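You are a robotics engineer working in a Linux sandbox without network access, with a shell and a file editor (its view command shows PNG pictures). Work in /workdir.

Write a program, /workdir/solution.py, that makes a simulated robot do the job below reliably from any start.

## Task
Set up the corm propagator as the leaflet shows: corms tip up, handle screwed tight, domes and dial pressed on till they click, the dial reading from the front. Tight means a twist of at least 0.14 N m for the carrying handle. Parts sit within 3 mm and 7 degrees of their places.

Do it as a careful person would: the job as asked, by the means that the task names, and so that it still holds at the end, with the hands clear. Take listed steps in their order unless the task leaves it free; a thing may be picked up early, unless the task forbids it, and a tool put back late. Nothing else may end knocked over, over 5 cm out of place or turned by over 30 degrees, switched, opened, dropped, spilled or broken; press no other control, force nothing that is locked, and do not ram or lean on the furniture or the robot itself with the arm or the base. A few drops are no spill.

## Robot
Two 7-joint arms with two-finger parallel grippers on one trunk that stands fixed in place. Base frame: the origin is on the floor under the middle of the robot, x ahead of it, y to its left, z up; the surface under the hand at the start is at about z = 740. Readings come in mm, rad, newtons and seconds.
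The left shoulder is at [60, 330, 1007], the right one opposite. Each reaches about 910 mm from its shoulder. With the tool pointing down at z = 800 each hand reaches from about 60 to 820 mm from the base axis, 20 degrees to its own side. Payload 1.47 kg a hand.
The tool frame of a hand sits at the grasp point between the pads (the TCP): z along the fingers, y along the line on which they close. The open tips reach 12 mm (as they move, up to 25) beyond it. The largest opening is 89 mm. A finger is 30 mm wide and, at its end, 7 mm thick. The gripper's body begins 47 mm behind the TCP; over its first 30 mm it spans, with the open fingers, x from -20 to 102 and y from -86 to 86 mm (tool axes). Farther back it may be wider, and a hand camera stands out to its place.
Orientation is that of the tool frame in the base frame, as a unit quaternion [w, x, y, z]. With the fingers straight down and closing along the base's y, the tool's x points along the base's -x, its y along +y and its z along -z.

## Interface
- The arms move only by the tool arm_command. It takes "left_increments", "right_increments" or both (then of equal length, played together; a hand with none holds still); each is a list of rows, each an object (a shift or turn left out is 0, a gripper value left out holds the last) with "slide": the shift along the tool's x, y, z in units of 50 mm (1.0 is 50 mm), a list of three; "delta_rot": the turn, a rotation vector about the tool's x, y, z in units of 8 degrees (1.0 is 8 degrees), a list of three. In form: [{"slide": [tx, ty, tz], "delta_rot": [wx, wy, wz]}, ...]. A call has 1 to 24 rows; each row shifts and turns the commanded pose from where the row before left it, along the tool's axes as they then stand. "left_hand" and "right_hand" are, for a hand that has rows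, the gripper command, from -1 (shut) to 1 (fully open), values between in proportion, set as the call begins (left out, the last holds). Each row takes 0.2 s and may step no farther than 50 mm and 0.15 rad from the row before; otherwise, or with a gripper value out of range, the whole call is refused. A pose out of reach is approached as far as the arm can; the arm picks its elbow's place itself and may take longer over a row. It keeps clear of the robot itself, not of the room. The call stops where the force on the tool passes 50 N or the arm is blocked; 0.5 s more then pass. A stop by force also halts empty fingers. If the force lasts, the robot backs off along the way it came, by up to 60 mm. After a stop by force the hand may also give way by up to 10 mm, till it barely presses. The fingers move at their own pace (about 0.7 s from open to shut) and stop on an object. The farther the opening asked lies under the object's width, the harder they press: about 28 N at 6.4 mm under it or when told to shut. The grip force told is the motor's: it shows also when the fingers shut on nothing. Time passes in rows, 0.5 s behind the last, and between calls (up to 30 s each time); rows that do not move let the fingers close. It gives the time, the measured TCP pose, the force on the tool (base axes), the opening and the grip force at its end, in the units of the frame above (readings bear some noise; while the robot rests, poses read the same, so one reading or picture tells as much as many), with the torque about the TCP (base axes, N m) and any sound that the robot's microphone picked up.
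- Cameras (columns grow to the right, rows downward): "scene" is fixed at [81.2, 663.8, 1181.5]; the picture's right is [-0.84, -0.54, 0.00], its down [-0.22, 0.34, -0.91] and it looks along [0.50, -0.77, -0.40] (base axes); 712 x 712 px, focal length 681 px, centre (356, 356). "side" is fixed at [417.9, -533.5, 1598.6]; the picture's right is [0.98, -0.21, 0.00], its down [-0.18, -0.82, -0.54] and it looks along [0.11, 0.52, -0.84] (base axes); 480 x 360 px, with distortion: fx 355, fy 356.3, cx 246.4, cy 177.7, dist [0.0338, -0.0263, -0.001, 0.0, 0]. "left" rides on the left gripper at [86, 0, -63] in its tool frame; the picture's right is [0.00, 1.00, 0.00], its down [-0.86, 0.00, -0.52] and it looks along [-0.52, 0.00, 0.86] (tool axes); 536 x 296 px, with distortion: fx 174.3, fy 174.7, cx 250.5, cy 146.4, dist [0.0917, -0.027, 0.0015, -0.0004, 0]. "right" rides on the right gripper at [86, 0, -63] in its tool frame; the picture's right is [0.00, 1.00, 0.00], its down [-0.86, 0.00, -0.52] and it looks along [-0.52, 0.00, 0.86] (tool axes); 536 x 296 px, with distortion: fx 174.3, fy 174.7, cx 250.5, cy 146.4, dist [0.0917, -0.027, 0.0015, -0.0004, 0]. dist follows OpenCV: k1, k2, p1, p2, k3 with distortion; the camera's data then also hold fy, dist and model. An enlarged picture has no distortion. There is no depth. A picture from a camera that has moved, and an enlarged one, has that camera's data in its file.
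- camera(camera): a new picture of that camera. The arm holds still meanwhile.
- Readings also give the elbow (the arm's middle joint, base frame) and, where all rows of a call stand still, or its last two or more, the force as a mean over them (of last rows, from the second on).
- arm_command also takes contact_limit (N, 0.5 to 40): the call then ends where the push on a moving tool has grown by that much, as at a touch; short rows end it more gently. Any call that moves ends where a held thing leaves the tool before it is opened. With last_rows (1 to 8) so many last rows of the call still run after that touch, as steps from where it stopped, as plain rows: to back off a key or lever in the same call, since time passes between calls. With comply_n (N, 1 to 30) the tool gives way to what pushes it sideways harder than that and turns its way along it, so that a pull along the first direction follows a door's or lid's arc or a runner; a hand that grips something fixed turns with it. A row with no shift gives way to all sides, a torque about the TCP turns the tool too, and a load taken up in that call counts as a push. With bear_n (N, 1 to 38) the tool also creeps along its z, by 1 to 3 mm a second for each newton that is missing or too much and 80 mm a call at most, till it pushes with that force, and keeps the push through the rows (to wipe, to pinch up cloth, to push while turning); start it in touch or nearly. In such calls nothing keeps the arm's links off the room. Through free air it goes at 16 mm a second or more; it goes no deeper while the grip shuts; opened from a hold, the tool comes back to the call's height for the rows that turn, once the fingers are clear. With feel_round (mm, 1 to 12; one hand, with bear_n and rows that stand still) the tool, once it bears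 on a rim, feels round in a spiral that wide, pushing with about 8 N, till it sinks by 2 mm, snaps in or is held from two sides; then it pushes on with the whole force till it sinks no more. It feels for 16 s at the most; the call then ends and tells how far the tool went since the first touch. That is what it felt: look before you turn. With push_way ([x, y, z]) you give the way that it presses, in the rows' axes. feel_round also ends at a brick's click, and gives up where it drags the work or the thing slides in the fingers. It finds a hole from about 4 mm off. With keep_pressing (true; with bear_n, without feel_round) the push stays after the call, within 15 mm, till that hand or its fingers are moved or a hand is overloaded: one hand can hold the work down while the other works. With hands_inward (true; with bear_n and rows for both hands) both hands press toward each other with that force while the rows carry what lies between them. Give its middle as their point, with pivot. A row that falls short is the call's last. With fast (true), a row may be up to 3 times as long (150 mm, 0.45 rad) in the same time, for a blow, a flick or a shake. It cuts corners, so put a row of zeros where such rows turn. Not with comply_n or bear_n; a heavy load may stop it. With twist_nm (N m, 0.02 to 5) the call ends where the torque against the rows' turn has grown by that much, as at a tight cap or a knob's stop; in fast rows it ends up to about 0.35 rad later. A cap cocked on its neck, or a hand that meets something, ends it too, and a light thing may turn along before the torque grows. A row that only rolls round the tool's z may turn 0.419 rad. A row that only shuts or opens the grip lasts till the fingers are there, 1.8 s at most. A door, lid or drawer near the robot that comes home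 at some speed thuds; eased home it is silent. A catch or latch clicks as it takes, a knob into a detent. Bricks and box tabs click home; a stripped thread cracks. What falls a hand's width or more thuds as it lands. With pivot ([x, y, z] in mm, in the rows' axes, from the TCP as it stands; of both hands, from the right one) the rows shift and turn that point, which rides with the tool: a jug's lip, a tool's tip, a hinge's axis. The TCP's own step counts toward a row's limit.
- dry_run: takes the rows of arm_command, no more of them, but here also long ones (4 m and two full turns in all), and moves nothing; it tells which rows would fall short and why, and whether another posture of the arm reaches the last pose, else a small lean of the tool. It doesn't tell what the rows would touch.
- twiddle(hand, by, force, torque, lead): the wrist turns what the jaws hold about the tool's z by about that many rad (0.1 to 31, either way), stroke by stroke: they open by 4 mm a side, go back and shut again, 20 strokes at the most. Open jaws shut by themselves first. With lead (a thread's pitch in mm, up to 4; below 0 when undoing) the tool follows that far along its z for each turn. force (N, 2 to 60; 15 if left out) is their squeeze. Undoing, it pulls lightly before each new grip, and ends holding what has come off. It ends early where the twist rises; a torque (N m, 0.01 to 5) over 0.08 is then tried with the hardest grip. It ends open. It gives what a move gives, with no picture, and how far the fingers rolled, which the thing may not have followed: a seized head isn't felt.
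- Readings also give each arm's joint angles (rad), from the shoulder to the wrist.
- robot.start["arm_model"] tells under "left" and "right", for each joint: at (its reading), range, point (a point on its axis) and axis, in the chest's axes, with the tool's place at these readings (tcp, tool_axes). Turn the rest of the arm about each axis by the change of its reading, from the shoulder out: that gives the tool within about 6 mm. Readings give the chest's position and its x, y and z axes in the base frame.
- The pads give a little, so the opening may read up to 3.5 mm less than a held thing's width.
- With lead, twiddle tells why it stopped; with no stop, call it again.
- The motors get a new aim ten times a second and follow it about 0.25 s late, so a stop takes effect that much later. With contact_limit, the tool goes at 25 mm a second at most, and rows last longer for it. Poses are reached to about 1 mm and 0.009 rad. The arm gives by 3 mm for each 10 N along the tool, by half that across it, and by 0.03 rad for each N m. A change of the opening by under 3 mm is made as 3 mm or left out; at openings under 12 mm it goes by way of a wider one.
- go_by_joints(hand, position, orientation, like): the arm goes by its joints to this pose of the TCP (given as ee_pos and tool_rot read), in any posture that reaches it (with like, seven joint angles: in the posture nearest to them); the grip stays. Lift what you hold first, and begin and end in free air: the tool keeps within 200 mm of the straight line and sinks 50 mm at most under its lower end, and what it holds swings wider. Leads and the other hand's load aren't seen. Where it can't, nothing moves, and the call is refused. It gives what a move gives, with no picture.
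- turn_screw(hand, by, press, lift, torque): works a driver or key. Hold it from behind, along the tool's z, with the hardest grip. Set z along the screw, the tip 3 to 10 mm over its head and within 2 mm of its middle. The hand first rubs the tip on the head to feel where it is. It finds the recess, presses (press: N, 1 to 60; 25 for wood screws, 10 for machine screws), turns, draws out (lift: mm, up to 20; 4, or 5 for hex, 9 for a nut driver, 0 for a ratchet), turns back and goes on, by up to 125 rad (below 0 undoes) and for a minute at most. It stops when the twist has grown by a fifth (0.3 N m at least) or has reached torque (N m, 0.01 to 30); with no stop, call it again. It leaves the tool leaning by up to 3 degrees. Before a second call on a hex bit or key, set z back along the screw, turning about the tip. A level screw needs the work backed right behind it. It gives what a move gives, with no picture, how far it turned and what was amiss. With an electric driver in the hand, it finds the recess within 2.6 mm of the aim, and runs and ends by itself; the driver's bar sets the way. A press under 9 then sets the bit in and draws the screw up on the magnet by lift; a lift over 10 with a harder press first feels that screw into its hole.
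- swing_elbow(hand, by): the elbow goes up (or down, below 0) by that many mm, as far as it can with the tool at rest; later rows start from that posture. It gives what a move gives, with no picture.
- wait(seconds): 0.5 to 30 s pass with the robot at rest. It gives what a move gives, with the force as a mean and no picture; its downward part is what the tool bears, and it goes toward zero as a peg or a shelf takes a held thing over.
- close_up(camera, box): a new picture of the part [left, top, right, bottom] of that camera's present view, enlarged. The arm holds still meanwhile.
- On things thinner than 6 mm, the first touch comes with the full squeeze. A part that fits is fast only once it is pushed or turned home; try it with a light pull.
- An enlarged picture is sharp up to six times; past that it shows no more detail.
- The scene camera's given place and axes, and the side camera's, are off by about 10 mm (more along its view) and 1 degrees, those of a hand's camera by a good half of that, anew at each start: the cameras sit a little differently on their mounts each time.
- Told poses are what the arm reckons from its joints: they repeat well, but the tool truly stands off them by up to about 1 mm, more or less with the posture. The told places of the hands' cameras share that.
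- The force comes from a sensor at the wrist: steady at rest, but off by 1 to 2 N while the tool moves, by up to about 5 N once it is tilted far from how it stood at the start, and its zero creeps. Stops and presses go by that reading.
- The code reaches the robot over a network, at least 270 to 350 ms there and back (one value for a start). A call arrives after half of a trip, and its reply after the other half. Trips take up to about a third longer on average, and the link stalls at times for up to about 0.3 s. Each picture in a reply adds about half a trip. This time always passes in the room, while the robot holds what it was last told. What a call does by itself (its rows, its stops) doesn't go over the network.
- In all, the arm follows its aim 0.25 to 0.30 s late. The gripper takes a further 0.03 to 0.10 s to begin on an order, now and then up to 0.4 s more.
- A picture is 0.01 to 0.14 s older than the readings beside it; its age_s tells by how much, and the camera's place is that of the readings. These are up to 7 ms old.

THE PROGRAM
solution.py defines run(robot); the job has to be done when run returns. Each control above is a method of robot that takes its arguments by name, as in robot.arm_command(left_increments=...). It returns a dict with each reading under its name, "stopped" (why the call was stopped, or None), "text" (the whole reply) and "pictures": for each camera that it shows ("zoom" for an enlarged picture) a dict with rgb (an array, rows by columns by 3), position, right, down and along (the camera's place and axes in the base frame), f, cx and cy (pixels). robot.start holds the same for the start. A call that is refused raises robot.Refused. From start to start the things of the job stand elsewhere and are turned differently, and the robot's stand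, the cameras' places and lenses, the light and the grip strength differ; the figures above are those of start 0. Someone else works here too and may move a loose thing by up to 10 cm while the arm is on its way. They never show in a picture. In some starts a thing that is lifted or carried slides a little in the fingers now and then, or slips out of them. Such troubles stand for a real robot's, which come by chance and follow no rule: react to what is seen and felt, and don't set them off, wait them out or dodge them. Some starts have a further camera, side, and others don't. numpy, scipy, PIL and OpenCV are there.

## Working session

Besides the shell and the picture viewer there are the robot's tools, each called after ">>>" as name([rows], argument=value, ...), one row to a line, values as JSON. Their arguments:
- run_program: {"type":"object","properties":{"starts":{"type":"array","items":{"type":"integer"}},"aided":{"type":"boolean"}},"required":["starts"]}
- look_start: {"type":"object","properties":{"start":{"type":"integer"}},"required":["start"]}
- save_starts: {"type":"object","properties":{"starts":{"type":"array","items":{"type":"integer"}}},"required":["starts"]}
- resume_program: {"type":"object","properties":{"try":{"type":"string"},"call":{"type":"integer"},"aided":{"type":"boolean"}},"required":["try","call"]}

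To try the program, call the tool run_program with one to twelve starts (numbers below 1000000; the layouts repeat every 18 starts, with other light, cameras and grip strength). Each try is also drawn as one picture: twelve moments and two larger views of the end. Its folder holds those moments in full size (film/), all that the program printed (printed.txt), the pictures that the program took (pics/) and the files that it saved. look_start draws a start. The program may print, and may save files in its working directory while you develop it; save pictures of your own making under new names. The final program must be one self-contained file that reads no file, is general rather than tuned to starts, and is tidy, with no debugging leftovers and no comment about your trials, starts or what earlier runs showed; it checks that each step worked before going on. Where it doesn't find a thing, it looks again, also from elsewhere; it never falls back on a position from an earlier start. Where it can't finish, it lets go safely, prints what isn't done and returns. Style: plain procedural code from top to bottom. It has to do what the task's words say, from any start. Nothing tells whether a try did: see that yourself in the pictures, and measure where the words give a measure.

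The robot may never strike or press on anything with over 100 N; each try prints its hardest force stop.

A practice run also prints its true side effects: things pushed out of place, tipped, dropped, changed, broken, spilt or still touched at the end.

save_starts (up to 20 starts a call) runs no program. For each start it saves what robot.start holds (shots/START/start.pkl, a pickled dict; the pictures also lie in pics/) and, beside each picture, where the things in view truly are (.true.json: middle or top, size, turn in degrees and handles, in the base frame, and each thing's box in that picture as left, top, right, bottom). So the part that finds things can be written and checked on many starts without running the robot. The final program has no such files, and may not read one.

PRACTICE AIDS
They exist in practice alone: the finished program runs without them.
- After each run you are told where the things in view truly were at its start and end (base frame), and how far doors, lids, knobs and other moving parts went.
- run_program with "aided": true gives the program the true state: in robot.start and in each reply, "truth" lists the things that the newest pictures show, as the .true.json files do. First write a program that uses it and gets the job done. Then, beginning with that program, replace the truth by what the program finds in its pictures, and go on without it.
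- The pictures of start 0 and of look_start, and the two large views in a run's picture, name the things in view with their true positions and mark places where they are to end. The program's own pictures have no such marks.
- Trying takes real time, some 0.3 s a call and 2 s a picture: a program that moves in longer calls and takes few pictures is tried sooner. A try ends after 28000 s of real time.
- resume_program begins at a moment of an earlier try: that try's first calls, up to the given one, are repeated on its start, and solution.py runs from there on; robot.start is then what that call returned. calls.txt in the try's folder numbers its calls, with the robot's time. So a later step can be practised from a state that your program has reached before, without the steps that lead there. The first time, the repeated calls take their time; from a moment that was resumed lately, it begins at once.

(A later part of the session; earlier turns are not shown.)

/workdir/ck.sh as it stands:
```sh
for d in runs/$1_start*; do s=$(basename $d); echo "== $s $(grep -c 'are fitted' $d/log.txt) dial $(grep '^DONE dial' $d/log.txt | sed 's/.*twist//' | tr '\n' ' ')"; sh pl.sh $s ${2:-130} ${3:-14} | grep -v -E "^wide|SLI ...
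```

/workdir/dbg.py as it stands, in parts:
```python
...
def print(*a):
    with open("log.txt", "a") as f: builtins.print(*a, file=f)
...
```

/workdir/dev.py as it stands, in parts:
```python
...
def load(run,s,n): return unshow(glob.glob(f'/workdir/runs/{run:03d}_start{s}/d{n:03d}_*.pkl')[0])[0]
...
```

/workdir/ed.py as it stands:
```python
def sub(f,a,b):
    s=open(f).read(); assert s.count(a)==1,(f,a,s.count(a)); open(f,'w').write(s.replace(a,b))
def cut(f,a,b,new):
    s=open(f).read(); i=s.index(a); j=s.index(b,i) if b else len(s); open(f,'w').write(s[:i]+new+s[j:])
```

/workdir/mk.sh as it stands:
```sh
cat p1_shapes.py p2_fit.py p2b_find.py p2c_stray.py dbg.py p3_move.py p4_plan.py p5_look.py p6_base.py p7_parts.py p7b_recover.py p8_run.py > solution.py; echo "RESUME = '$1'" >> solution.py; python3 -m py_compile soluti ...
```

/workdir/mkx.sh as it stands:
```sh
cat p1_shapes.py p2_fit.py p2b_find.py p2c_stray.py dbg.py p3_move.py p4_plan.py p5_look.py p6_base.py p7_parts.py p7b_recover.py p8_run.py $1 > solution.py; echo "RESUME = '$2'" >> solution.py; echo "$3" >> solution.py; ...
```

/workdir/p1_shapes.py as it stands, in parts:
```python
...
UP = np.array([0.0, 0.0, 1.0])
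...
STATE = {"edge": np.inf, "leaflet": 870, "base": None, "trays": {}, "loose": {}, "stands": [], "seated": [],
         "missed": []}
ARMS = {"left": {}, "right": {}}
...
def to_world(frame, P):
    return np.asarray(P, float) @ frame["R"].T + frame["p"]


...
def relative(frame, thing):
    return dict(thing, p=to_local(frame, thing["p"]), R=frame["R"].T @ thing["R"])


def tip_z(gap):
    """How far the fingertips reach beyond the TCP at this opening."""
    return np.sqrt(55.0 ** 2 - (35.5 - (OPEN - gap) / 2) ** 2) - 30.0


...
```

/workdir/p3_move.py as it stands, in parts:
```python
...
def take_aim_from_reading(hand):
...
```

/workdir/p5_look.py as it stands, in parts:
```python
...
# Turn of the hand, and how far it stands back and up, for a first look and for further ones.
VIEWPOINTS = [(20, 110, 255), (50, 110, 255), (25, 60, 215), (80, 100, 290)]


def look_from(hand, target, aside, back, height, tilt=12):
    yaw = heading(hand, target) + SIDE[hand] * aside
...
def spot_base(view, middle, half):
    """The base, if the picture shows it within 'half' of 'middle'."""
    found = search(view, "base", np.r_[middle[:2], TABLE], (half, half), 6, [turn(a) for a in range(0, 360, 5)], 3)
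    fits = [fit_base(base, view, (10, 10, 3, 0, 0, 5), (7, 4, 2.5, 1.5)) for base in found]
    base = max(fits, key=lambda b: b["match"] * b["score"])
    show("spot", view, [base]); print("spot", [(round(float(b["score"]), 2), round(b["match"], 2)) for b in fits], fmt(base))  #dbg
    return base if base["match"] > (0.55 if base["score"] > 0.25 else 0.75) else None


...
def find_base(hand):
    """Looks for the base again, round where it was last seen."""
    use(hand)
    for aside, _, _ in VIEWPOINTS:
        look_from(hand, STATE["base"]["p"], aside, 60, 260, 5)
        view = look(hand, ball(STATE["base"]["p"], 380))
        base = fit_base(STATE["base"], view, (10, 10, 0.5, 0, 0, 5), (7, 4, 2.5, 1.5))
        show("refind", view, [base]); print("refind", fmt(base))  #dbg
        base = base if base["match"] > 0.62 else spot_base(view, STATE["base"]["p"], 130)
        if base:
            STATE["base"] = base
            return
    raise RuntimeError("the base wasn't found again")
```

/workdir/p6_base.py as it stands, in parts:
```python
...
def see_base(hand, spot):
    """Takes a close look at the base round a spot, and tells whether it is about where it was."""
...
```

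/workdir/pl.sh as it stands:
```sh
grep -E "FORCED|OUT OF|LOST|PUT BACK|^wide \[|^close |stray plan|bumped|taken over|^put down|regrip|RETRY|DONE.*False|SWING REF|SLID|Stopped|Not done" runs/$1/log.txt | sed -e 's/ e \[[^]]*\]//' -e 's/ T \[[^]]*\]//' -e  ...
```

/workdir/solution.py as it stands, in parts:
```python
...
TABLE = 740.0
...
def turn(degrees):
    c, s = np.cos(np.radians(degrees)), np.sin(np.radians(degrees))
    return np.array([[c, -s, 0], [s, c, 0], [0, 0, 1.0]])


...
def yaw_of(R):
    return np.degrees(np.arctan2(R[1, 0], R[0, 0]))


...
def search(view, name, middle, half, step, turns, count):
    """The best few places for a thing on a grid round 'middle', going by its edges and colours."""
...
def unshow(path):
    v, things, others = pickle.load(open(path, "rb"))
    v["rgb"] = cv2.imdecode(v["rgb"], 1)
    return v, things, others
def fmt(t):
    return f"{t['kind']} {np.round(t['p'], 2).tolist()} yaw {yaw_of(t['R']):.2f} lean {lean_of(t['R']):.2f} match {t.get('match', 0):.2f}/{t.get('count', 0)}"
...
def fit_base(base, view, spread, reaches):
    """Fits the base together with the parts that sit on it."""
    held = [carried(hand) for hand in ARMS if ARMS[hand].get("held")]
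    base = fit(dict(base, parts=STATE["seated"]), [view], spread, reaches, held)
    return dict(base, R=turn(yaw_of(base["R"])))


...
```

>>> run_program(starts=[1011,102,1013], aided=false)

```text
start 1011: the program ran to its end; ended at 1317 s after 622 calls; force stops 0; side effects: none; picture: runs/059_start1011/film.png
truly, at the start (base frame, mm): propagator base middle [627.0, -72.0, 756.0], turned 98.0 degrees; green cup middle [613.0, 276.0, 762.0], turned -82.0 degrees; dark corm middle [518.0, 295.0, 761.0], turned -82.0 degrees; black corm label middle [510.0, -285.0, 769.0], turned -90.0 degrees; green cup middle [643.0, 146.0, 762.0], turned -57.0 degrees; pale corm middle [525.0, 244.0, 761.0], turned -82.0 degrees; white corm label middle [553.0, -285.0, 769.0], turned -90.0 degrees; green cup middle [696.0, 288.0, 762.0], turned -82.0 degrees; dark corm middle [540.0, 141.0, 761.0], turned -82.0 degrees; black corm label middle [510.0, -350.0, 769.0], turned -90.0 degrees; green cup middle [708.0, 199.0, 762.0], turned -82.0 degrees; pale corm middle [533.0, 193.0, 761.0], turned -82.0 degrees; white corm label middle [553.0, -350.0, 769.0], turned -90.0 degrees; clear dome middle [632.0, -333.0, 770.0], turned 8.0 degrees; clear dome middle [627.0, -405.0, 770.0], turned -90.0 degrees; clear dome middle [710.0, -315.0, 770.0], turned -90.0 degrees
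truly, at the end (base frame, mm): propagator base middle [562.0, -49.0, 756.0], turned -91.0 degrees; green cup middle [619.0, -4.0, 774.0], turned 128.0 degrees; dark corm middle [535.0, -2.0, 798.0], turned -63.0 degrees; black corm label middle [535.0, 52.0, 781.0], turned -91.0 degrees; green cup middle [619.0, -94.0, 774.0], turned -17.0 degrees; pale corm middle [535.0, -93.0, 798.0], turned -86.0 degrees; white corm label middle [532.0, -148.0, 781.0], turned -91.0 degrees; green cup middle [535.0, -93.0, 774.0], turned -53.0 degrees; dark corm middle [619.0, -5.0, 798.0], turned 157.0 degrees; black corm label middle [620.0, 51.0, 781.0], turned -91.0 degrees; green cup middle [536.0, -2.0, 774.0], turned -113.0 degrees; pale corm middle [619.0, -94.0, 798.0], turned 37.0 degrees; white corm label middle [618.0, -150.0, 781.0], turned -91.0 degrees; clear dome middle [619.0, -4.0, 812.0], turned 37.0 degrees; clear dome middle [536.0, -2.0, 812.0], turned -63.0 degrees; clear dome middle [619.0, -94.0, 812.0], turned -70.0 degrees

start 102: the program ran to its end; ended at 1298 s after 600 calls; force stops 0; side effects: none; picture: runs/059_start102/film.png
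truly, at the start (base frame, mm): propagator base middle [656.0, 66.0, 756.0], turned -93.0 degrees; green cup middle [619.0, 422.0, 762.0], turned -84.0 degrees; dark corm middle [524.0, 445.0, 761.0], turned -84.0 degrees; black corm label middle [510.0, -135.0, 769.0], turned -90.0 degrees; green cup middle [628.0, 332.0, 762.0], turned -84.0 degrees; pale corm middle [529.0, 393.0, 761.0], turned -84.0 degrees; white corm label middle [553.0, -135.0, 769.0], turned -90.0 degrees; green cup middle [701.0, 430.0, 762.0], turned -84.0 degrees; dark corm middle [540.0, 290.0, 761.0], turned -84.0 degrees; black corm label middle [510.0, -200.0, 769.0], turned -90.0 degrees; green cup middle [708.0, 317.0, 762.0], turned 99.0 degrees; pale corm middle [534.0, 342.0, 761.0], turned -84.0 degrees; white corm label middle [553.0, -200.0, 769.0], turned -90.0 degrees; clear dome middle [627.0, -165.0, 770.0], turned -90.0 degrees; clear dome middle [627.0, -255.0, 770.0], turned -90.0 degrees; clear dome middle [710.0, -165.0, 770.0], turned -90.0 degrees
truly, at the end (base frame, mm): propagator base middle [565.0, 47.0, 756.0], turned -89.0 degrees; green cup middle [622.0, 93.0, 774.0], turned 107.0 degrees; dark corm middle [622.0, 93.0, 798.0], turned 37.0 degrees; black corm label middle [620.0, 148.0, 781.0], turned -89.0 degrees; green cup middle [623.0, 4.0, 774.0], turned 6.0 degrees; pale corm middle [539.0, 3.0, 798.0], turned -134.0 degrees; white corm label middle [624.0, -52.0, 781.0], turned -90.0 degrees; green cup middle [538.0, 93.0, 774.0], turned -34.0 degrees; dark corm middle [538.0, 93.0, 798.0], turned -54.0 degrees; black corm label middle [536.0, 148.0, 781.0], turned -90.0 degrees; green cup middle [539.0, 3.0, 774.0], turned 119.0 degrees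; pale corm middle [623.0, 3.0, 798.0], turned -3.0 degrees; white corm label middle [539.0, -53.0, 781.0], turned -90.0 degrees; clear dome middle [622.0, 93.0, 812.0], turned -69.0 degrees; clear dome middle [538.0, 93.0, 812.0], turned -81.0 degrees; clear dome middle [539.0, 3.0, 812.0], turned -61.0 degrees

start 1013: the program ran to its end; ended at 1358 s after 632 calls; force stops 0; side effects: none; picture: runs/059_start1013/film.png
truly, at the start (base frame, mm): propagator base middle [676.0, 135.0, 756.0], turned -84.0 degrees; green cup middle [677.0, 465.0, 762.0], turned -90.0 degrees; dark corm middle [585.0, 498.0, 761.0], turned -90.0 degrees; black corm label middle [560.0, -85.0, 769.0], turned -90.0 degrees; green cup middle [677.0, 375.0, 762.0], turned -90.0 degrees; pale corm middle [585.0, 446.0, 761.0], turned -90.0 degrees; white corm label middle [603.0, -85.0, 769.0], turned -90.0 degrees; green cup middle [760.0, 465.0, 762.0], turned -90.0 degrees; dark corm middle [585.0, 342.0, 761.0], turned -90.0 degrees; black corm label middle [560.0, -150.0, 769.0], turned -90.0 degrees; green cup middle [781.0, 325.0, 762.0], turned -28.0 degrees; pale corm middle [585.0, 394.0, 761.0], turned -90.0 degrees; white corm label middle [603.0, -150.0, 769.0], turned -90.0 degrees; clear dome middle [685.0, -103.0, 770.0], turned -77.0 degrees; clear dome middle [677.0, -205.0, 770.0], turned -90.0 degrees; clear dome middle [760.0, -115.0, 770.0], turned -90.0 degrees
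truly, at the end (base frame, mm): propagator base middle [571.0, 99.0, 756.0], turned -93.0 degrees; green cup middle [630.0, 142.0, 774.0], turned 98.0 degrees; dark corm middle [546.0, 147.0, 798.0], turned -64.0 degrees; black corm label middle [631.0, 196.0, 781.0], turned -93.0 degrees; green cup middle [626.0, 52.0, 774.0], turned 8.0 degrees; pale corm middle [626.0, 53.0, 798.0], turned -23.0 degrees; white corm label middle [622.0, -3.0, 781.0], turned -93.0 degrees; green cup middle [542.0, 55.0, 774.0], turned -53.0 degrees; dark corm middle [630.0, 141.0, 798.0], turned 66.0 degrees; black corm label middle [547.0, 201.0, 781.0], turned -93.0 degrees; green cup middle [546.0, 146.0, 774.0], turned -132.0 degrees; pale corm middle [543.0, 56.0, 798.0], turned -132.0 degrees; white corm label middle [540.0, 1.0, 781.0], turned -92.0 degrees; clear dome middle [626.0, 52.0, 812.0], turned -80.0 degrees; clear dome middle [546.0, 146.0, 812.0], turned -74.0 degrees; clear dome middle [630.0, 142.0, 812.0], turned -62.0 degrees
```

```bash
cd /workdir && sh ck.sh 059; cat > x50.py <<'E'
_fetch, _insert, FIRST = fetch, insert, [1, 1]
def fetch(seat):
    if not FIRST: return _fetch(seat)
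    FIRST.pop()
    print(STATE["robot"].start["text"])
    for h in ARMS: ARMS[h].pop("yaw"); take_aim_from_reading(h)
    arm = ARMS["right"]
    label = {"name": seat["name"], "kind": "label", "p": arm["p"] - (tip_z(3) + 34) * UP, "R": STATE["base"]["R"]}
    arm["held"] = dict(relative(arm, label), opening=16, unladen=0)
    print("see_base", see_base("right", to_world(STATE["base"], seat["p"])), arm["gap"], label["p"])
    return "right", arm["yaw"]
def insert(hand, seat, yaw):
    if not FIRST: return _insert(hand, seat, yaw)
    FIRST.pop()
    return False
E
sh mkx.sh x50.py 059_start1011/cp_14.pkl "SEED=1"
```

```text
== 059_start1011 1 dial  -2.3 True  
carried dial [487.74, -48.62, 773.77] lean 0.95 match 0.84/115 SLID [-0.8  0.2  3.4] 
== 059_start1013 1 dial  -0.4 True  
== 059_start102 1 dial  -1.3 True  
carried label [621.19, 146.98, 782.78] lean 0.55 match 0.98/54 SLID [ 0.2 -0.1  3.4] 
```

>>> resume_program(try="058_start1011", call=517, aided=false)

```text
start 1011: the program ran to its end; ended at 1497 s after 180 calls; force stops 0; side effects: none; picture: runs/060_start1011/film.png
truly, at the start (base frame, mm): propagator base middle [627.0, -72.0, 756.0], turned 98.0 degrees; green cup middle [613.0, 276.0, 762.0], turned -82.0 degrees; dark corm middle [518.0, 295.0, 761.0], turned -82.0 degrees; black corm label middle [510.0, -285.0, 769.0], turned -90.0 degrees; green cup middle [643.0, 146.0, 762.0], turned -57.0 degrees; pale corm middle [525.0, 244.0, 761.0], turned -82.0 degrees; white corm label middle [553.0, -285.0, 769.0], turned -90.0 degrees; green cup middle [696.0, 288.0, 762.0], turned -82.0 degrees; dark corm middle [540.0, 141.0, 761.0], turned -82.0 degrees; black corm label middle [510.0, -350.0, 769.0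], turned -90.0 degrees; green cup middle [708.0, 199.0, 762.0], turned -82.0 degrees; pale corm middle [533.0, 193.0, 761.0], turned -82.0 degrees; white corm label middle [553.0, -350.0, 769.0], turned -90.0 degrees; clear dome middle [632.0, -333.0, 770.0], turned 8.0 degrees; clear dome middle [627.0, -405.0, 770.0], turned -90.0 degrees; clear dome middle [710.0, -315.0, 770.0], turned -90.0 degrees
truly, at the end (base frame, mm): propagator base middle [566.0, -47.0, 756.0], turned -94.0 degrees; green cup middle [627.0, -6.0, 774.0], turned 124.0 degrees; dark corm middle [542.0, 1.0, 798.0], turned -64.0 degrees; black corm label middle [545.0, 54.0, 781.0], turned -94.0 degrees; green cup middle [620.0, -95.0, 774.0], turned -23.0 degrees; pale corm middle [537.0, -89.0, 798.0], turned -89.0 degrees; white corm label middle [531.0, -145.0, 781.0], turned -94.0 degrees; green cup middle [543.0, 0.0, 774.0], turned -25.0 degrees; dark corm middle [626.0, -6.0, 798.0], turned 154.0 degrees; black corm label middle [629.0, 49.0, 781.0], turned 86.0 degrees; green cup middle [536.0, -90.0, 774.0], turned -56.0 degrees; pale corm middle [621.0, -96.0, 798.0], turned 32.0 degrees; white corm label middle [615.0, -151.0, 781.0], turned -94.0 degrees; clear dome middle [620.0, -95.0, 812.0], turned 23.0 degrees; clear dome middle [627.0, -6.0, 812.0], turned -51.0 degrees; clear dome middle [543.0, 0.0, 812.0], turned -73.0 degrees
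```

```bash
cd /workdir && grep -v -E "_torque|joint a|_elbow|chest|tool_rot" runs/060_start1011/log.txt | head -70 | cut -c1-260; ls runs/060_start1011 | head -40
```

```text
CHECKPOINT 14 1109.6
===== black label [-100.   42.   16.] 1109.6
time_s: 1108.3
left_ee_pos: [459.9, 429.9, 1020.2]
left_ft_force: [-0.8, 0.9, 0.7]
left_mean force: [-0.86, 0.94, 0.69]
left_finger_gap: 27.2
left_gripper_force: 0.1
right_ee_pos: [627.5, 48.5, 851.8]
right_ft_force: [-0.4, 0.8, -0.3]
right_mean force: [-0.35, 0.91, -0.14]
right_finger_gap: 0.0
right_gripper_force: 22.7
right joints allow a turn about the tool's z of: [4.363, -2.269]
see base [576.65, -49.2, 738.79] yaw -90.36 lean 0.00 match 0.42/234 moved [ 0.4 -0.1 -0.5]
see_base False 0.0 [627.5         48.5        793.20009174]
LOST black label [628.  48. 793.]
DONE black label label [619.87, 51.24, 755.18] yaw -90.55 lean 5.41 match 0.31/97 off [ 0.4  0.9 -0.1] twist -0.2 False 
   swing [-0.3 -0.5  0.1] 1120.8 [519.9, -17.6, 980.4] e [0.0, 0.0, 0.0] yaw 14.2 F [-0.3, 1.1, -0.3] T [-0.15, -0.06, 0.03] gap 16.0 0.1 j3,7 0.747 -2.606  []
   travel 1122.2 [519.9, -16.3, 980.2] e [-0.3, 0.8, -0.2] yaw 14.2 F [-0.4, 1.0, -0.1] T [-0.14, -0.08, 0.03] gap 88.8 0.0 j3,7 0.742 -2.601  []
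   travel 1124.8 [532.0, 29.2, 980.3] e [-0.2, 1.0, -0.1] yaw 14.2 F [-0.2, 1.0, -0.3] T [-0.14, -0.07, -0.04] gap 88.8 0.0 j3,7 0.789 -2.496  []
   travel 1126.2 [532.4, 28.8, 960.1] e [0.2, 0.6, -0.2] yaw 14.2 F [-0.3, 0.9, -0.3] T [-0.13, -0.08, -0.03] gap 88.8 0.1 j3,7 0.78 -2.485  []
   swing [ 0.4 -0.2 -0.1] 1130.7 [559.5, 82.3, 979.9] e [0.0, 0.0, 0.0] yaw -75.8 F [-0.2, 1.1, -0.1] T [-0.16, -0.06, -0.02] gap 88.8 0.0 j3,7 -0.044 -1.107  []
   travel 1132.3 [558.1, 83.0, 980.0] e [-1.0, 0.5, 0.1] yaw -75.8 F [-0.3, 1.1, -0.1] T [-0.16, -0.07, -0.02] gap 88.8 0.1 j3,7 -0.04 -1.105  []
   travel 1133.7 [558.5, 82.6, 960.2] e [-0.6, 0.1, -0.1] yaw -75.8 F [-0.4, 1.0, -0.3] T [-0.16, -0.09, -0.03] gap 88.8 0.0 j3,7 -0.038 -1.101  []
close label [628.55, 50.03, 755.49] yaw -92.20 lean 2.65 match 0.82/314 score 0.31 
===== black label [-100.   42.   16.] 1133.7
   swing [-0.6  0.1 -0.1] 1143.1 [459.4, -429.9, 1019.9] e [0.0, 0.0, 0.0] yaw -44.9 F [-0.1, 1.1, -0.1] T [-0.17, -0.04, -0.02] gap 88.8 0.0 j3,7 -0.171 -2.569  []
   travel 1144.6 [461.1, -430.5, 1019.8] e [1.1, -0.5, -0.2] yaw -45.0 F [-0.2, 1.0, -0.2] T [-0.14, -0.06, -0.02] gap 88.8 0.0 j3,7 -0.173 -2.569  []
   swing [ 0.7 -0.4 -0.1] 1146.9 [565.6, 78.3, 979.9] e [0.0, 0.0, 0.0] yaw -6.3 F [-0.8, 1.0, 0.7] T [-0.13, -0.16, 0.04] gap 27.2 0.0 j3,7 0.866 -2.56  []
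   travel 1148.3 [564.2, 78.9, 980.1] e [-0.7, 0.2, 0.2] yaw -6.5 F [-0.8, 0.9, 0.8] T [-0.11, -0.15, 0.03] gap 88.8 0.0 j3,7 0.864 -2.564  []
   travel 1149.8 [563.8, 78.7, 960.2] e [-1.1, 0.0, 0.2] yaw -6.5 F [-0.8, 0.9, 0.6] T [-0.1, -0.15, 0.03] gap 88.8 0.1 j3,7 0.864 -2.562  []
   swing [ 0.   0.6 -0.1] 1153.6 [538.2, 58.2, 979.9] e [0.0, 0.0, 0.0] yaw -6.3 F [-0.8, 1.0, 0.6] T [-0.12, -0.11, -0.01] gap 88.8 0.0 j3,7 0.178 -2.676  []
   travel 1155.1 [537.9, 56.7, 980.1] e [-0.3, -0.9, 0.2] yaw -6.5 F [-0.8, 0.9, 0.5] T [-0.11, -0.13, -0.01] gap 88.8 0.0 j3,7 0.182 -2.683  []
   travel 1156.8 [538.1, 57.0, 940.4] e [-0.1, -0.6, 0.4] yaw -6.5 F [-0.7, 0.8, 0.7] T [-0.1, -0.1, -0.01] gap 88.8 0.1 j3,7 0.182 -2.672  []
   swing [0.3 0.2 0. ] 1161.7 [611.6, -16.5, 980.0] e [0.0, 0.0, 0.0] yaw 83.5 F [-0.2, 0.5, 0.6] T [-0.08, -0.06, 0.0] gap 88.8 0.2 j3,7 -0.014 -1.094  []
   travel 1163.2 [614.2, -19.4, 980.0] e [-0.4, -0.5, 0.0] yaw 83.5 F [-0.8, 1.0, 0.7] T [-0.15, -0.12, -0.02] gap 88.8 0.0 j3,7 -0.017 -1.089  []
   travel 1164.8 [614.2, -18.6, 940.1] e [-0.4, 0.3, 0.1] yaw 83.5 F [-0.7, 0.9, 0.6] T [-0.12, -0.12, -0.02] gap 88.8 0.0 j3,7 -0.012 -1.079  []
wide [([632.0, 49.0, 778.0], 2, 0.25, 0.91), ([632.0, 49.0, 778.0], 3, 0.25, 0.9), ([524.0, 81.0, 759.0], 76, 0.28, 0.61)]
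   swing [ 0.2  0.  -0.2] 1187.2 [560.0, 84.3, 979.8] e [0.0, 0.0, 0.0] yaw -6.3 F [-0.8, 0.8, 0.5] T [-0.1, -0.18, 0.03] gap 88.8 0.1 j3,7 0.787 -2.594  []
   travel 1188.7 [559.7, 84.3, 979.8] e [-0.1, 0.0, 0.0] yaw -6.2 F [-0.7, 0.8, 0.6] T [-0.1, -0.15, 0.04] gap 88.8 0.0 j3,7 0.787 -2.592  []
   travel 1190.1 [559.9, 84.4, 977.8] e [0.1, 0.1, -0.0] yaw -6.2 F [-0.8, 0.9, 0.5] T [-0.11, -0.15, 0.04] gap 88.8 0.0 j3,7 0.787 -2.592  []
   travel 1192.9 [541.7, 59.2, 977.7] e [-0.4, 0.5, -0.1] yaw -6.2 F [-0.7, 0.8, 0.4] T [-0.1, -0.12, -0.02] gap 88.8 0.0 j3,7 0.895 -2.517  []
   travel 1194.3 [542.3, 58.6, 958.1] e [0.2, -0.1, 0.3] yaw -6.2 F [-0.8, 1.0, 0.6] T [-0.13, -0.11, -0.01] gap 88.8 0.1 j3,7 0.883 -2.499  []
   swing [ 0.4 -0.2  0.1] 1199.0 [610.8, -12.4, 980.1] e [0.0, 0.0, 0.0] yaw 83.9 F [-0.9, 1.1, 0.6] T [-0.14, -0.14, -0.02] gap 88.8 0.1 j3,7 -0.096 -1.112  []
   travel 1200.5 [610.8, -12.3, 980.1] e [0.4, -0.1, 0.0] yaw 83.8 F [-0.8, 1.0, 0.7] T [-0.15, -0.13, -0.01] gap 88.8 0.1 j3,7 -0.096 -1.114  []
   travel 1201.9 [609.8, -11.6, 958.3] e [-0.6, 0.6, 0.5] yaw 83.8 F [-0.7, 0.9, 0.7] T [-0.12, -0.11, -0.01] gap 88.8 0.1 j3,7 -0.094 -1.107  []
close label [632.09, 49.02, 756.3] yaw 85.48 lean 2.27 match 0.93/322 score 0.28 
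stray plan {'way': 'top', 'p': [630.8, 50.0, 814.8], 'yaw': 445.5, 'tilt': -0.8, 'slant': 0, 'spin': -0.0, 'width': 2.9, 'gap': 15.9, 'spare': 1, 'skew': 0.0, 'goal_yaw': -90.7, 'hand': 'left', 'merit': 21.1}
   travel 1209.1 [630.1, 50.0, 958.5] e [-0.7, 0.0, 0.7] yaw 85.5 F [-0.6, 0.9, 0.6] T [-0.13, -0.11, 0.0] gap 15.6 0.1 j3,7 -0.08 -1.225  []
   travel 1211.1 [630.0, 50.4, 859.4] e [-0.8, 0.4, -0.4] yaw 85.5 F [-0.6, 1.0, 0.7] T [-0.13, -0.1, 0.0] gap 15.6 0.0 j3,7 -0.065 -1.229  []
   shut 1219.3 [630.7, 49.1, 815.2] e [-0.1, -0.9, 0.4] yaw 85.5 F [-3.1, 0.7, 0.7] T [-0.15, 0.02, 0.01] gap 2.9 25.3 j3,7 -0.082 -1.243  []
   lift label load 0.70 1221.0 [630.7, 49.4, 822.7] e [-0.1, -0.6, -0.1] yaw 85.5 F [-3.0, 0.4, -0.1] T [-0.15, 0.02, 0.01] gap 2.9 24.6 j3,7 -0.082 -1.243  []
   lift label load 0.10 1223.1 [631.0, 49.2, 845.3] e [0.2, -0.8, 0.5] yaw 85.5 F [-0.5, 0.9, 0.5] T [-0.12, -0.08, 0.0] gap 2.9 25.0 j3,7 -0.082 -1.236  []
route [[631, 50, 862], [630, 50, 862], [628, 50, 862], [627, 50, 862], [626, 51, 862], [624, 51, 862], [623, 51, 862], [622, 51, 862], [621, 51, 862], [619, 51, 862]]
   travel 1224.6 [630.8, 49.2, 862.7] e [0.0, -0.8, 0.8] yaw 85.5 F [-0.6, 0.9, 0.5] T [-0.11, -0.11, 0.0] gap 2.9 24.9 j3,7 -0.082 -1.234  []
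   travel 1232.2 [620.1, 50.8, 863.2] e [0.6, -0.4, 0.9] yaw 269.3 F [-0.5, 1.0, 0.6] T [-0.13, -0.08, -0.01] gap 2.9 24.9 j3,7 -0.661 1.749  []
   travel 1234.2 [619.6, 51.0, 845.5] e [0.1, -0.2, 0.3] yaw 269.3 F [-0.4, 0.9, 0.5] T [-0.12, -0.07, 0.01] gap 2.9 24.8 j3,7 -0.649 1.74  []
see base [578.1, -50.9, 738.35] yaw -91.09 lean 0.00 match 0.47/269 moved [ 1.9 -1.8 -1. ]
route [[619, 51, 999], [612, 45, 999], [605, 39, 999], [597, 33, 999], [590, 27, 999], [583, 21, 999], [575, 15, 999], [568, 8, 999], [560, 2, 999], [553, -4, 999], [546, -10, 999], [538, -16, 999], [531, -22, 999], [524, -28, 999]]
   travel 1238.5 [619.0, 50.8, 1000.1] e [-0.5, -0.4, 0.8] yaw 269.3 F [-0.6, 0.9, 0.7] T [-0.12, -0.1, -0.01] gap 2.9 24.9 j3,7 -0.724 1.808  []
   travel 1248.8 [519.2, -33.1, 999.8] e [0.6, -0.8, 0.5] yaw -16.3 F [-0.6, 0.9, 0.6] T [-0.11, -0.08, -0.01] gap 2.9 25.3 j3,7 0.07 -2.719  []
refind base [577.97, -47.87, 739.15] yaw -91.96 lean 0.00 match 0.56/1418
spot [(0.58, 0.55), (0.43, 0.43), (0.4, 0.46)] base [579.43, -50.71, 739.88] yaw -95.12 lean 0.00 match 0.55/1420
route [[519, -32, 999], [527, -27, 999], [535, -21, 999], [543, -15, 999], [551, -9, 999], [559, -4, 999], [568, 2, 999], [576, 8, 999], [584, 14, 999], [592, 19, 999], [600, 25, 999], [608, 31, 999], [617, 36, 999], [625, 42, 999]]
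   travel 1266.5 [630.6, 45.5, 1000.2] e [0.4, -0.5, 0.9] yaw 269.3 F [-0.6, 0.8, 0.5] T [-0.11, -0.11, 0.0] gap 2.9 24.8 j3,7 -0.67 1.824  []
   travel 1274.0 [630.8, 45.6, 846.9] e [0.6, -0.4, 1.1] yaw 269.3 F [-0.5, 0.8, 0.5] T [-0.11, -0.08, 0.01] gap 2.9 25.0 j3,7 -0.641 1.751  []
see base [580.89, -48.08, 739.67] yaw -93.94 lean 0.00 match 0.79/338 moved [ 1.5  2.6 -0.2]
carried label [630.63, 44.82, 783.67] yaw -90.84 lean 0.24 match 0.94/54 SLID [-0.2  0.   4.3] 
near base [580.85, -48.08, 739.54] yaw -93.94 lean 0.00 match 0.72/111 off [-0.   0.  -0.1] 
calls.txt
cp_14.pkl
cp_15.pkl
cp_16.pkl
cp_17.pkl
d001_base.jpg
d001_base.pkl
d002_done.jpg
d002_done.pkl
d003_close.jpg
d003_close.pkl
d004_close.jpg
d004_close.pkl
d005_close.jpg
d005_close.pkl
d006_wide.jpg
d006_wide.pkl
d007_wide.jpg
d007_wide.pkl
d008_wide.jpg
d008_wide.pkl
d009_close.jpg
d009_close.pkl
d010_close.jpg
d010_close.pkl
d011_close.jpg
d011_close.pkl
d012_base.jpg
d012_base.pkl
d013_refind.jpg
d013_refind.pkl
d014_spot.jpg
d014_spot.pkl
d015_base.jpg
d015_base.pkl
d016_seat.jpg
d016_seat.pkl
d017_done.jpg
d017_done.pkl
d018_survey.jpg
```

```bash
cd /workdir && python3 - <<'E'
import json,glob
run='058_start1011'
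calls=[int(l.split()[0]) for l in open(f'runs/{run}/calls.txt') if l[0].isdigit() and 'close_up' in l]
pics=sorted(glob.glob(f'runs/{run}/pics/*_zoom.png'),key=lambda f:int(f.split('/')[-1].split('_')[0]))
for c,p in zip(calls,pics):
    if c in (509,510,568,569,577,578,588,598,610,620,632,642,652,663,675,774,784,796):
        j=json.load(open(p.replace('.png','.json')))
        print(c,[round(x,1) for x in j['position']],[round(x,3) for x in j['right']])
E
for r in runs/056_start* runs/059_start*; do echo $r $(grep -E "^(refind|spot)" $r/log.txt | tail -n +3 | sed -E 's/.*match ([0-9.]+).*/\1/' | tr '\n' ' '); done; grep -n -A22 "^def see_base" p*.py; cat p2_fit.py | sed -n '/^def fit/,$p'
```

```text
509 [631.4, 129.2, 917.2] [0.998, -0.061, -0.001]
510 [631.4, 129.3, 917.2] [0.998, -0.061, -0.001]
568 [632.7, 127.8, 917.1] [0.998, -0.061, -0.007]
569 [632.7, 127.7, 917.1] [0.998, -0.061, -0.007]
577 [633.5, 127.4, 915.6] [0.998, -0.062, -0.003]
578 [633.6, 127.4, 915.7] [0.998, -0.062, -0.003]
588 [633.6, 126.0, 915.2] [0.998, -0.06, 0.001]
598 [636.3, 125.4, 915.0] [0.997, -0.078, 0.001]
610 [638.9, 125.2, 914.6] [0.996, -0.087, 0.001]
620 [640.5, 125.1, 914.1] [0.996, -0.086, 0.005]
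632 [642.8, 124.8, 913.6] [0.995, -0.105, 0.001]
642 [643.1, 124.7, 912.4] [0.995, -0.096, 0.001]
652 [643.4, 123.8, 912.5] [0.995, -0.105, -0.003]
663 [640.4, 124.3, 910.1] [0.996, -0.092, 0.003]
675 [639.9, 122.5, 909.8] [0.995, -0.101, -0.001]
774 [639.1, 108.6, 924.4] [0.995, -0.103, -0.003]
784 [641.0, 112.2, 926.9] [0.995, -0.096, 0.002]
796 [641.3, 111.5, 928.4] [0.995, -0.095, -0.003]
runs/056_start78 0.97 0.96 0.73
runs/056_start79 0.96 0.92 0.72
runs/056_start80 0.93 0.93 0.71
runs/056_start81 0.96 0.92 0.71
runs/056_start82 0.93 0.88 0.69
runs/056_start83 0.94 0.95 0.75
runs/056_start84 0.96 0.89 0.71
runs/056_start85 0.95 0.94 0.74
runs/056_start86 0.91 0.90 0.72
runs/056_start87 0.86 0.88 0.71
runs/056_start88 0.97 0.94 0.72
runs/056_start89 0.97 0.94 0.70
runs/059_start1011 0.93 0.91 0.69
runs/059_start1013 0.91 0.94 0.78
runs/059_start102 0.98 0.94 0.74
p6_base.py:91:def see_base(hand, spot):
p6_base.py-92-    """Takes a close look at the base round a spot, and tells whether it is about where it was."""
p6_base.py-93-    view = look(hand, ball(spot, 160))
p6_base.py-94-    base = fit_base(STATE["base"], view, (4, 4, 0.7, 0, 0, 1.5), (5, 3, 2, 1.2, 0.8))
p6_base.py-95-    show("base", view, [base], [carried(hand)] if ARMS[hand].get("held") else []); print("see", fmt(base), "moved", (base["p"] - STATE["base"]["p"]).round(1))  #dbg
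p6_base.py-96-    if base["match"] > 0.53:
p6_base.py-97-        STATE["base"] = base
p6_base.py-98-    return base["match"] > 0.53
def fit(thing, views, spread, reaches=(3, 2, 1.2, 0.8), others=(), axes=np.eye(3), pivot=None):
    """Moves a copy of the thing till its edges match the pictures. spread is the leeway along and
    about the axes, in mm and degrees. The copy's 'match' is the share of its edges that were found."""
    pivot = thing["p"] if pivot is None else pivot
    spread = np.r_[spread[:3], np.radians(spread[3:])]
    free = np.flatnonzero(spread)

    def posed(x):
        R = Rot.from_rotvec(axes @ (x * spread)[3:]).as_matrix()
        return dict(thing, p=pivot + R @ (thing["p"] - pivot) + axes @ (x * spread)[:3], R=R @ thing["R"])

    def misfit(x):
        moved = posed(x)
        return np.concatenate([((project(view, to_world(moved, P)) - found) * normal).sum(1) / scale
                               for view, P, found, normal, _, scale in seen])

    x, error, weight, scale = np.zeros(6), np.zeros(0), np.zeros(0), np.ones(0)
    for reach in reaches:
        seen, moved = [], posed(x)
        for view in views:
            E = visible_edges(view, moved, others)
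            if len(E):
                seen.append((view, to_local(moved, E[:, :3])) + find_edges(view, E, reach))
        if not seen:
            return dict(thing, match=0.0, count=0)
        weight, scale = (np.concatenate([s[k] for s in seen]) for k in (4, 5))
        for _ in range(4):
            error = misfit(x)
            J = np.array([(misfit(x + 1e-3 * np.eye(6)[k]) - error) / 1e-3 for k in free]).T.reshape(len(error), -1)
            w = weight / (1 + (error / (0.25 * reach)) ** 2) / 0.5 ** 2
            x[free] -= np.linalg.solve(J.T @ (J * w[:, None]) + np.eye(len(free)), J.T @ (w * error) + x[free])
    good = weight * (np.abs(misfit(x)) < np.maximum(0.5, 0.8 / scale))
    return dict(posed(x), match=float(good.mean()), count=len(good))
```

View /workdir/runs/060_start1011/d014_spot.jpg

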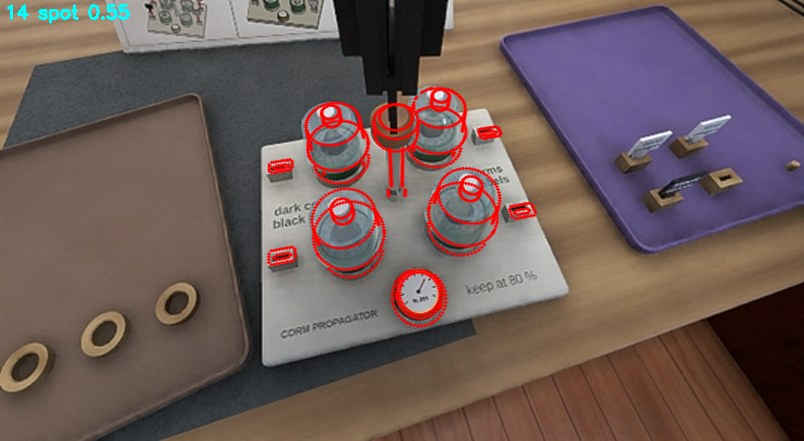

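```bash
cd /workdir && cat dev.py | head -20; cat > t20.py <<'E'
import sys,glob,numpy as np
exec(open('solution.py').read())
import builtins; print=builtins.print
from multiprocessing import Pool
files=[sorted(glob.glob(r+'/d*_refind.pkl'))[-1] for r in sorted(glob.glob('runs/056_start*')+glob.glob('runs/059_start*'))]
def one(f):
    v,(base,),_=unshow(f)
    STATE["seated"]=base["parts"]
    rng=np.random.default_rng(0); out=[]
    for k in range(3):
        guess=dict(base,p=base["p"]+np.r_[rng.uniform(-80,80,2),0],R=turn(yaw_of(base["R"])))
        found=search(v,"base",np.r_[guess["p"][:2],TABLE],(130,130),6,[turn(a) for a in range(0,360,5)+rng.uniform(0,5)] if 0 else [turn(a+k*1.7) for a in range(0,360,5)],3)
        fits=[fit_base(b,v,(10,10,3,0,0,5),(7,4,2.5,1.5)) for b in found]
        b=max(fits,key=lambda b:b["match"]*b["score"])
        b2=fit_base(b,v,(10,10,3,0,0,5),(4,2.5,2.5,1.5,1.5))
        out.append("%.2f m%.2f e%.1f/%.1f -> m%.2f e%.1f/%.1f"%(b["score"],b["match"],np.linalg.norm(b["p"]-base["p"]),yaw_of(b["R"])-yaw_of(base["R"]),b2["match"],np.linalg.norm(b2["p"]-base["p"]),yaw_of(b2["R"])-yaw_of(base["R"])))
    return f.split('/')[1]+" %.2f | "%base["match"]+" | ".join(out)
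for r in Pool(4).map(one,files): print(r)
v,(base,),_=unshow('runs/060_start1011/d014_spot.pkl'); STATE["seated"]=base["parts"]
for i in range(3):
    base=fit_base(base,v,(10,10,3,0,0,5),(4,2.5,2.5,1.5,1.5)); print(fmt(base))
v,(base,),_=unshow('runs/060_start1011/d013_refind.pkl'); STATE["seated"]=base["parts"]
for i in range(3):
    base=fit_base(base,v,(10,10,0.5,0,0,5),(4,2.5,2.5,1.5,1.5)); print(fmt(base))
E
OMP_NUM_THREADS=1 python3 t20.py
```

```text
import sys; sys.path.insert(0,"/workdir")
import glob,sys,pickle
exec(open('/workdir/p1_shapes.py').read()+open('/workdir/p2_fit.py').read()+open('/workdir/p2b_find.py').read()+open('/workdir/p2c_stray.py').read()+open('/workdir/dbg.py').read())
from mont import mont
def views(run,tag): return [unshow(f)[0] for f in sorted(glob.glob(f'/workdir/runs/{run:03d}_*/d*_{tag}.pkl'))]
def T(kind,x,y,z=744,yaw=0): return {"kind":kind,"p":np.array([x,y,z],float),"R":turn(yaw)}
def tile(ims,cols,out='/workdir/v/s.png',scale=None):
    h,w=ims[0].shape[:2]; scale=scale or min(1,1600/cols/w)
    ims=[cv2.resize(i,(int(w*scale),int(h*scale)),interpolation=cv2.INTER_AREA) for i in ims]
    while len(ims)%cols: ims.append(ims[0]*0)
    cv2.imwrite(out,np.vstack([np.hstack(ims[i:i+cols]) for i in range(0,len(ims),cols)]))
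def rims(t,vs,circles,reach=1.0,others=(),self_hide=True):
    """fit (z,r) of circles + xy + per-view shift"""
    from scipy.optimize import least_squares
    C=np.array([c[:2] for c in circles],float); xy=t["p"][:2].copy(); sh=np.zeros((len(vs),3))
    for rch in (reach,reach,0.7,0.5):
        obs=[]
        for vi,v in enumerate(vs):
            for ci,c in enumerate(circles):
                o=np.r_[xy,t["p"][2]]+sh[vi]
056_start78 0.73 | 0.52 m0.73 e0.1/0.0 -> m0.74 e0.1/0.1 | 0.48 m0.74 e0.6/0.3 -> m0.75 e0.2/0.1 | 0.49 m0.71 e0.5/-0.1 -> m0.74 e0.1/0.0
056_start79 0.72 | 0.60 m0.71 e0.2/-0.1 -> m0.72 e0.2/-0.1 | 0.57 m0.72 e0.0/0.1 -> m0.71 e0.2/-0.0 | 0.52 m0.64 e3.4/-0.9 -> m0.71 e0.7/-0.2
056_start80 0.71 | 0.56 m0.72 e0.3/-0.0 -> m0.73 e0.4/-0.1 | 0.54 m0.70 e0.3/0.2 -> m0.72 e0.4/-0.1 | 0.53 m0.72 e0.7/-0.1 -> m0.72 e0.5/-0.1
056_start81 0.71 | 0.55 m0.71 e0.1/0.0 -> m0.71 e0.1/-0.0 | 0.52 m0.70 e0.2/0.3 -> m0.70 e0.2/0.0 | 0.50 m0.70 e0.3/-0.1 -> m0.70 e0.2/0.0
056_start82 0.69 | 0.57 m0.70 e0.1/-0.2 -> m0.71 e0.3/-0.0 | 0.57 m0.69 e0.2/-0.0 -> m0.70 e0.3/-0.0 | 0.54 m0.69 e0.9/-0.1 -> m0.70 e0.3/-0.0
056_start83 0.75 | 0.58 m0.75 e0.1/-0.0 -> m0.75 e0.2/-0.1 | 0.53 m0.73 e0.2/0.2 -> m0.76 e0.2/-0.1 | 0.51 m0.76 e0.2/-0.1 -> m0.76 e0.1/-0.1
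056_start84 0.71 | 0.53 m0.71 e0.3/0.0 -> m0.70 e0.4/0.0 | 0.51 m0.72 e0.3/0.2 -> m0.70 e0.2/0.0 | 0.51 m0.71 e0.6/-0.1 -> m0.70 e0.4/0.0
056_start85 0.74 | 0.52 m0.76 e0.1/-0.1 -> m0.74 e0.1/0.0 | 0.53 m0.74 e0.1/0.0 -> m0.74 e0.1/0.0 | 0.50 m0.71 e0.3/0.2 -> m0.73 e0.2/0.0
056_start86 0.72 | 0.48 m0.72 e0.3/0.1 -> m0.71 e0.6/-0.0 | 0.50 m0.59 e5.8/1.4 -> m0.66 e4.5/0.6 | 0.50 m0.72 e0.6/-0.0 -> m0.72 e0.6/-0.0
056_start87 0.71 | 0.50 m0.72 e0.0/0.1 -> m0.72 e0.1/0.1 | 0.50 m0.58 e3.6/1.0 -> m0.71 e0.3/0.2 | 0.50 m0.71 e0.2/-0.1 -> m0.72 e0.1/0.0
056_start88 0.72 | 0.53 m0.55 e4.6/-1.4 -> m0.58 e5.6/-0.8 | 0.54 m0.73 e0.1/-0.0 -> m0.72 e0.3/0.0 | 0.52 m0.71 e0.5/0.1 -> m0.72 e0.4/0.0
056_start89 0.70 | 0.59 m0.70 e0.2/0.0 -> m0.69 e0.5/-0.0 | 0.52 m0.66 e0.9/0.5 -> m0.69 e0.1/-0.1 | 0.55 m0.69 e0.6/-0.0 -> m0.69 e0.5/-0.0
059_start1011 0.69 | 0.54 m0.68 e0.2/0.1 -> m0.68 e0.3/0.0 | 0.53 m0.57 e5.4/1.5 -> m0.64 e5.3/0.9 | 0.50 m0.67 e0.8/-0.1 -> m0.67 e0.4/-0.0
059_start1013 0.78 | 0.56 m0.76 e0.1/0.1 -> m0.78 e0.1/-0.1 | 0.58 m0.78 e0.2/-0.0 -> m0.77 e0.2/-0.1 | 0.57 m0.77 e0.4/0.0 -> m0.78 e0.1/-0.1
059_start102 0.74 | 0.51 m0.74 e0.2/-0.0 -> m0.75 e0.1/-0.0 | 0.55 m0.74 e0.2/0.0 -> m0.74 e0.1/-0.0 | 0.49 m0.76 e0.5/-0.2 -> m0.74 e0.2/-0.0
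base [580.88, -48.38, 740.82] yaw -93.95 lean 0.00 match 0.76/1435
base [581.33, -48.1, 740.43] yaw -93.91 lean 0.00 match 0.77/1435
base [581.33, -48.11, 740.42] yaw -93.93 lean 0.00 match 0.77/1435
base [579.58, -47.87, 738.35] yaw -92.49 lean 0.00 match 0.57/1431
base [581.14, -48.2, 740.16] yaw -93.80 lean 0.00 match 0.74/1432
base [581.38, -48.13, 740.34] yaw -93.92 lean 0.00 match 0.77/1435
```

```bash
cd /workdir && cat > e2.py <<'E'
from ed import *
sub("p5_look.py", '''    fits = [fit_base(base, view, (10, 10, 3, 0, 0, 5), (7, 4, 2.5, 1.5)) for base in found]
''', '''    fits = [fit_base(base, view, (10, 10, 3, 0, 0, 5), FROM_AFAR) for base in found]
''')
sub("p5_look.py", '''(10, 10, 0.5, 0, 0, 5), (7, 4, 2.5, 1.5))''', '''(10, 10, 0.5, 0, 0, 5), FROM_AFAR)''')
sub("p5_look.py", '''(25, 60, 215), (80, 100, 290)]
''', '''(25, 60, 215), (80, 100, 290)]
# How far edges are sought, round by round, in fitting the base from a rough guess.
FROM_AFAR = (7, 4, 2.5, 1.5, 4, 2.5, 2.5, 1.5)
''')
E
python3 e2.py; sh mk.sh; cat > t21.py <<'E'
exec(open('solution.py').read())
import builtins; print=builtins.print
v,(base,),_=unshow('runs/060_start1011/d013_refind.pkl'); STATE["seated"]=base["parts"]
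import time
for d in [(-4,0,3.5),(10,5,-3),(40,-60,20),(-50,30,-40)]:
    g=dict(base,p=np.array([581.3+d[0],-48.1+d[1],740.3]),R=turn(-93.9+d[2])); t=time.time()
    b=fit_base(g,v,(10,10,0.5,0,0,5),FROM_AFAR); t1=time.time()-t
    s=spot_base(v,g["p"],130)
    print(d,fmt(b),"%.1fs"%t1,"|",s and fmt(s),"%.1fs"%(time.time()-t))
E
mkdir -p /tmp/w && cp solution.py t21.py /tmp/w/ && ln -sfn /workdir/runs /tmp/w/runs && (cd /tmp/w && python3 t21.py)
cat > x51.py <<'E'
_seats = seats
def seats():
    todo = _seats()
    find_base("right")
    todo[14]["tries"] = 1
    STATE["seated"].append(todo[14])
    STATE["loose"]["purple tray"] = [p for p in STATE["loose"]["purple tray"] if p["name"] != "black label"]
    todo[15], todo[16] = todo[16], todo[15]
    return todo
E
sh mkx.sh x51.py 059_start1011/cp_14.pkl "SEED=1; ASTRAY=(620,200,800)"
```

```text
spot [(0.6, 0.76), (0.44, 0.45), (0.4, 0.41)] base [581.35, -48.13, 740.38] yaw -93.92 lean 0.00 match 0.76/1435
(-4, 0, 3.5) base [581.19, -48.1, 740.51] yaw -93.88 lean 0.00 match 0.76/1435 2.6s | base [581.35, -48.13, 740.38] yaw -93.92 lean 0.00 match 0.76/1435 11.6s
spot [(0.59, 0.77), (0.38, 0.45), (0.37, 0.41)] base [581.33, -48.11, 740.41] yaw -93.92 lean 0.00 match 0.77/1435
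(10, 5, -3) base [590.37, -44.05, 738.64] yaw -98.56 lean 0.00 match 0.48/1453 2.5s | base [581.33, -48.11, 740.41] yaw -93.92 lean 0.00 match 0.77/1435 11.4s
spot [(0.59, 0.77), (0.38, 0.41), (0.38, 0.46)] base [581.29, -48.11, 740.46] yaw -93.92 lean 0.00 match 0.77/1435
(40, -60, 20) base [620.53, -108.38, 740.65] yaw -73.98 lean 0.00 match 0.47/1266 2.4s | base [581.29, -48.11, 740.46] yaw -93.92 lean 0.00 match 0.77/1435 10.8s
spot [(0.61, 0.77), (0.42, 0.46), (0.41, 0.41)] base [581.29, -48.11, 740.46] yaw -93.92 lean 0.00 match 0.77/1435
(-50, 30, -40) base [531.55, -18.61, 741.21] yaw -135.67 lean 0.00 match 0.40/1371 2.3s | base [581.29, -48.11, 740.46] yaw -93.92 lean 0.00 match 0.77/1435 10.8s
```

>>> resume_program(try="058_start1011", call=1113, aided=false)

```text
start 1011: the program ran to its end; ended at 2988 s after 311 calls; force stops 0; side effects: none; picture: runs/061_start1011/film.png
truly, at the start (base frame, mm): propagator base middle [627.0, -72.0, 756.0], turned 98.0 degrees; green cup middle [613.0, 276.0, 762.0], turned -82.0 degrees; dark corm middle [518.0, 295.0, 761.0], turned -82.0 degrees; black corm label middle [510.0, -285.0, 769.0], turned -90.0 degrees; green cup middle [643.0, 146.0, 762.0], turned -57.0 degrees; pale corm middle [525.0, 244.0, 761.0], turned -82.0 degrees; white corm label middle [553.0, -285.0, 769.0], turned -90.0 degrees; green cup middle [696.0, 288.0, 762.0], turned -82.0 degrees; dark corm middle [540.0, 141.0, 761.0], turned -82.0 degrees; black corm label middle [510.0, -350.0, 769.0], turned -90.0 degrees; green cup middle [708.0, 199.0, 762.0], turned -82.0 degrees; pale corm middle [533.0, 193.0, 761.0], turned -82.0 degrees; white corm label middle [553.0, -350.0, 769.0], turned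 -90.0 degrees; clear dome middle [632.0, -333.0, 770.0], turned 8.0 degrees; clear dome middle [627.0, -405.0, 770.0], turned -90.0 degrees; clear dome middle [710.0, -315.0, 770.0], turned -90.0 degrees
truly, at the end (base frame, mm): propagator base middle [576.0, -46.0, 756.0], turned -98.0 degrees; green cup middle [638.0, -9.0, 774.0], turned 120.0 degrees; dark corm middle [555.0, 3.0, 798.0], turned -67.0 degrees; black corm label middle [562.0, 57.0, 781.0], turned 82.0 degrees; green cup middle [627.0, -97.0, 774.0], turned -26.0 degrees; pale corm middle [544.0, -86.0, 798.0], turned -93.0 degrees; white corm label middle [536.0, -142.0, 781.0], turned -98.0 degrees; green cup middle [555.0, 3.0, 774.0], turned -28.0 degrees; dark corm middle [638.0, -9.0, 798.0], turned 151.0 degrees; black corm label middle [647.0, 46.0, 781.0], turned -98.0 degrees; green cup middle [543.0, -86.0, 774.0], turned -60.0 degrees; pale corm middle [628.0, -98.0, 798.0], turned 29.0 degrees; white corm label middle [618.0, -152.0, 781.0], turned -98.0 degrees; clear dome middle [627.0, -97.0, 812.0], turned 20.0 degrees; clear dome middle [638.0, -9.0, 812.0], turned -55.0 degrees; clear dome middle [555.0, 3.0, 812.0], turned -76.0 degrees
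```

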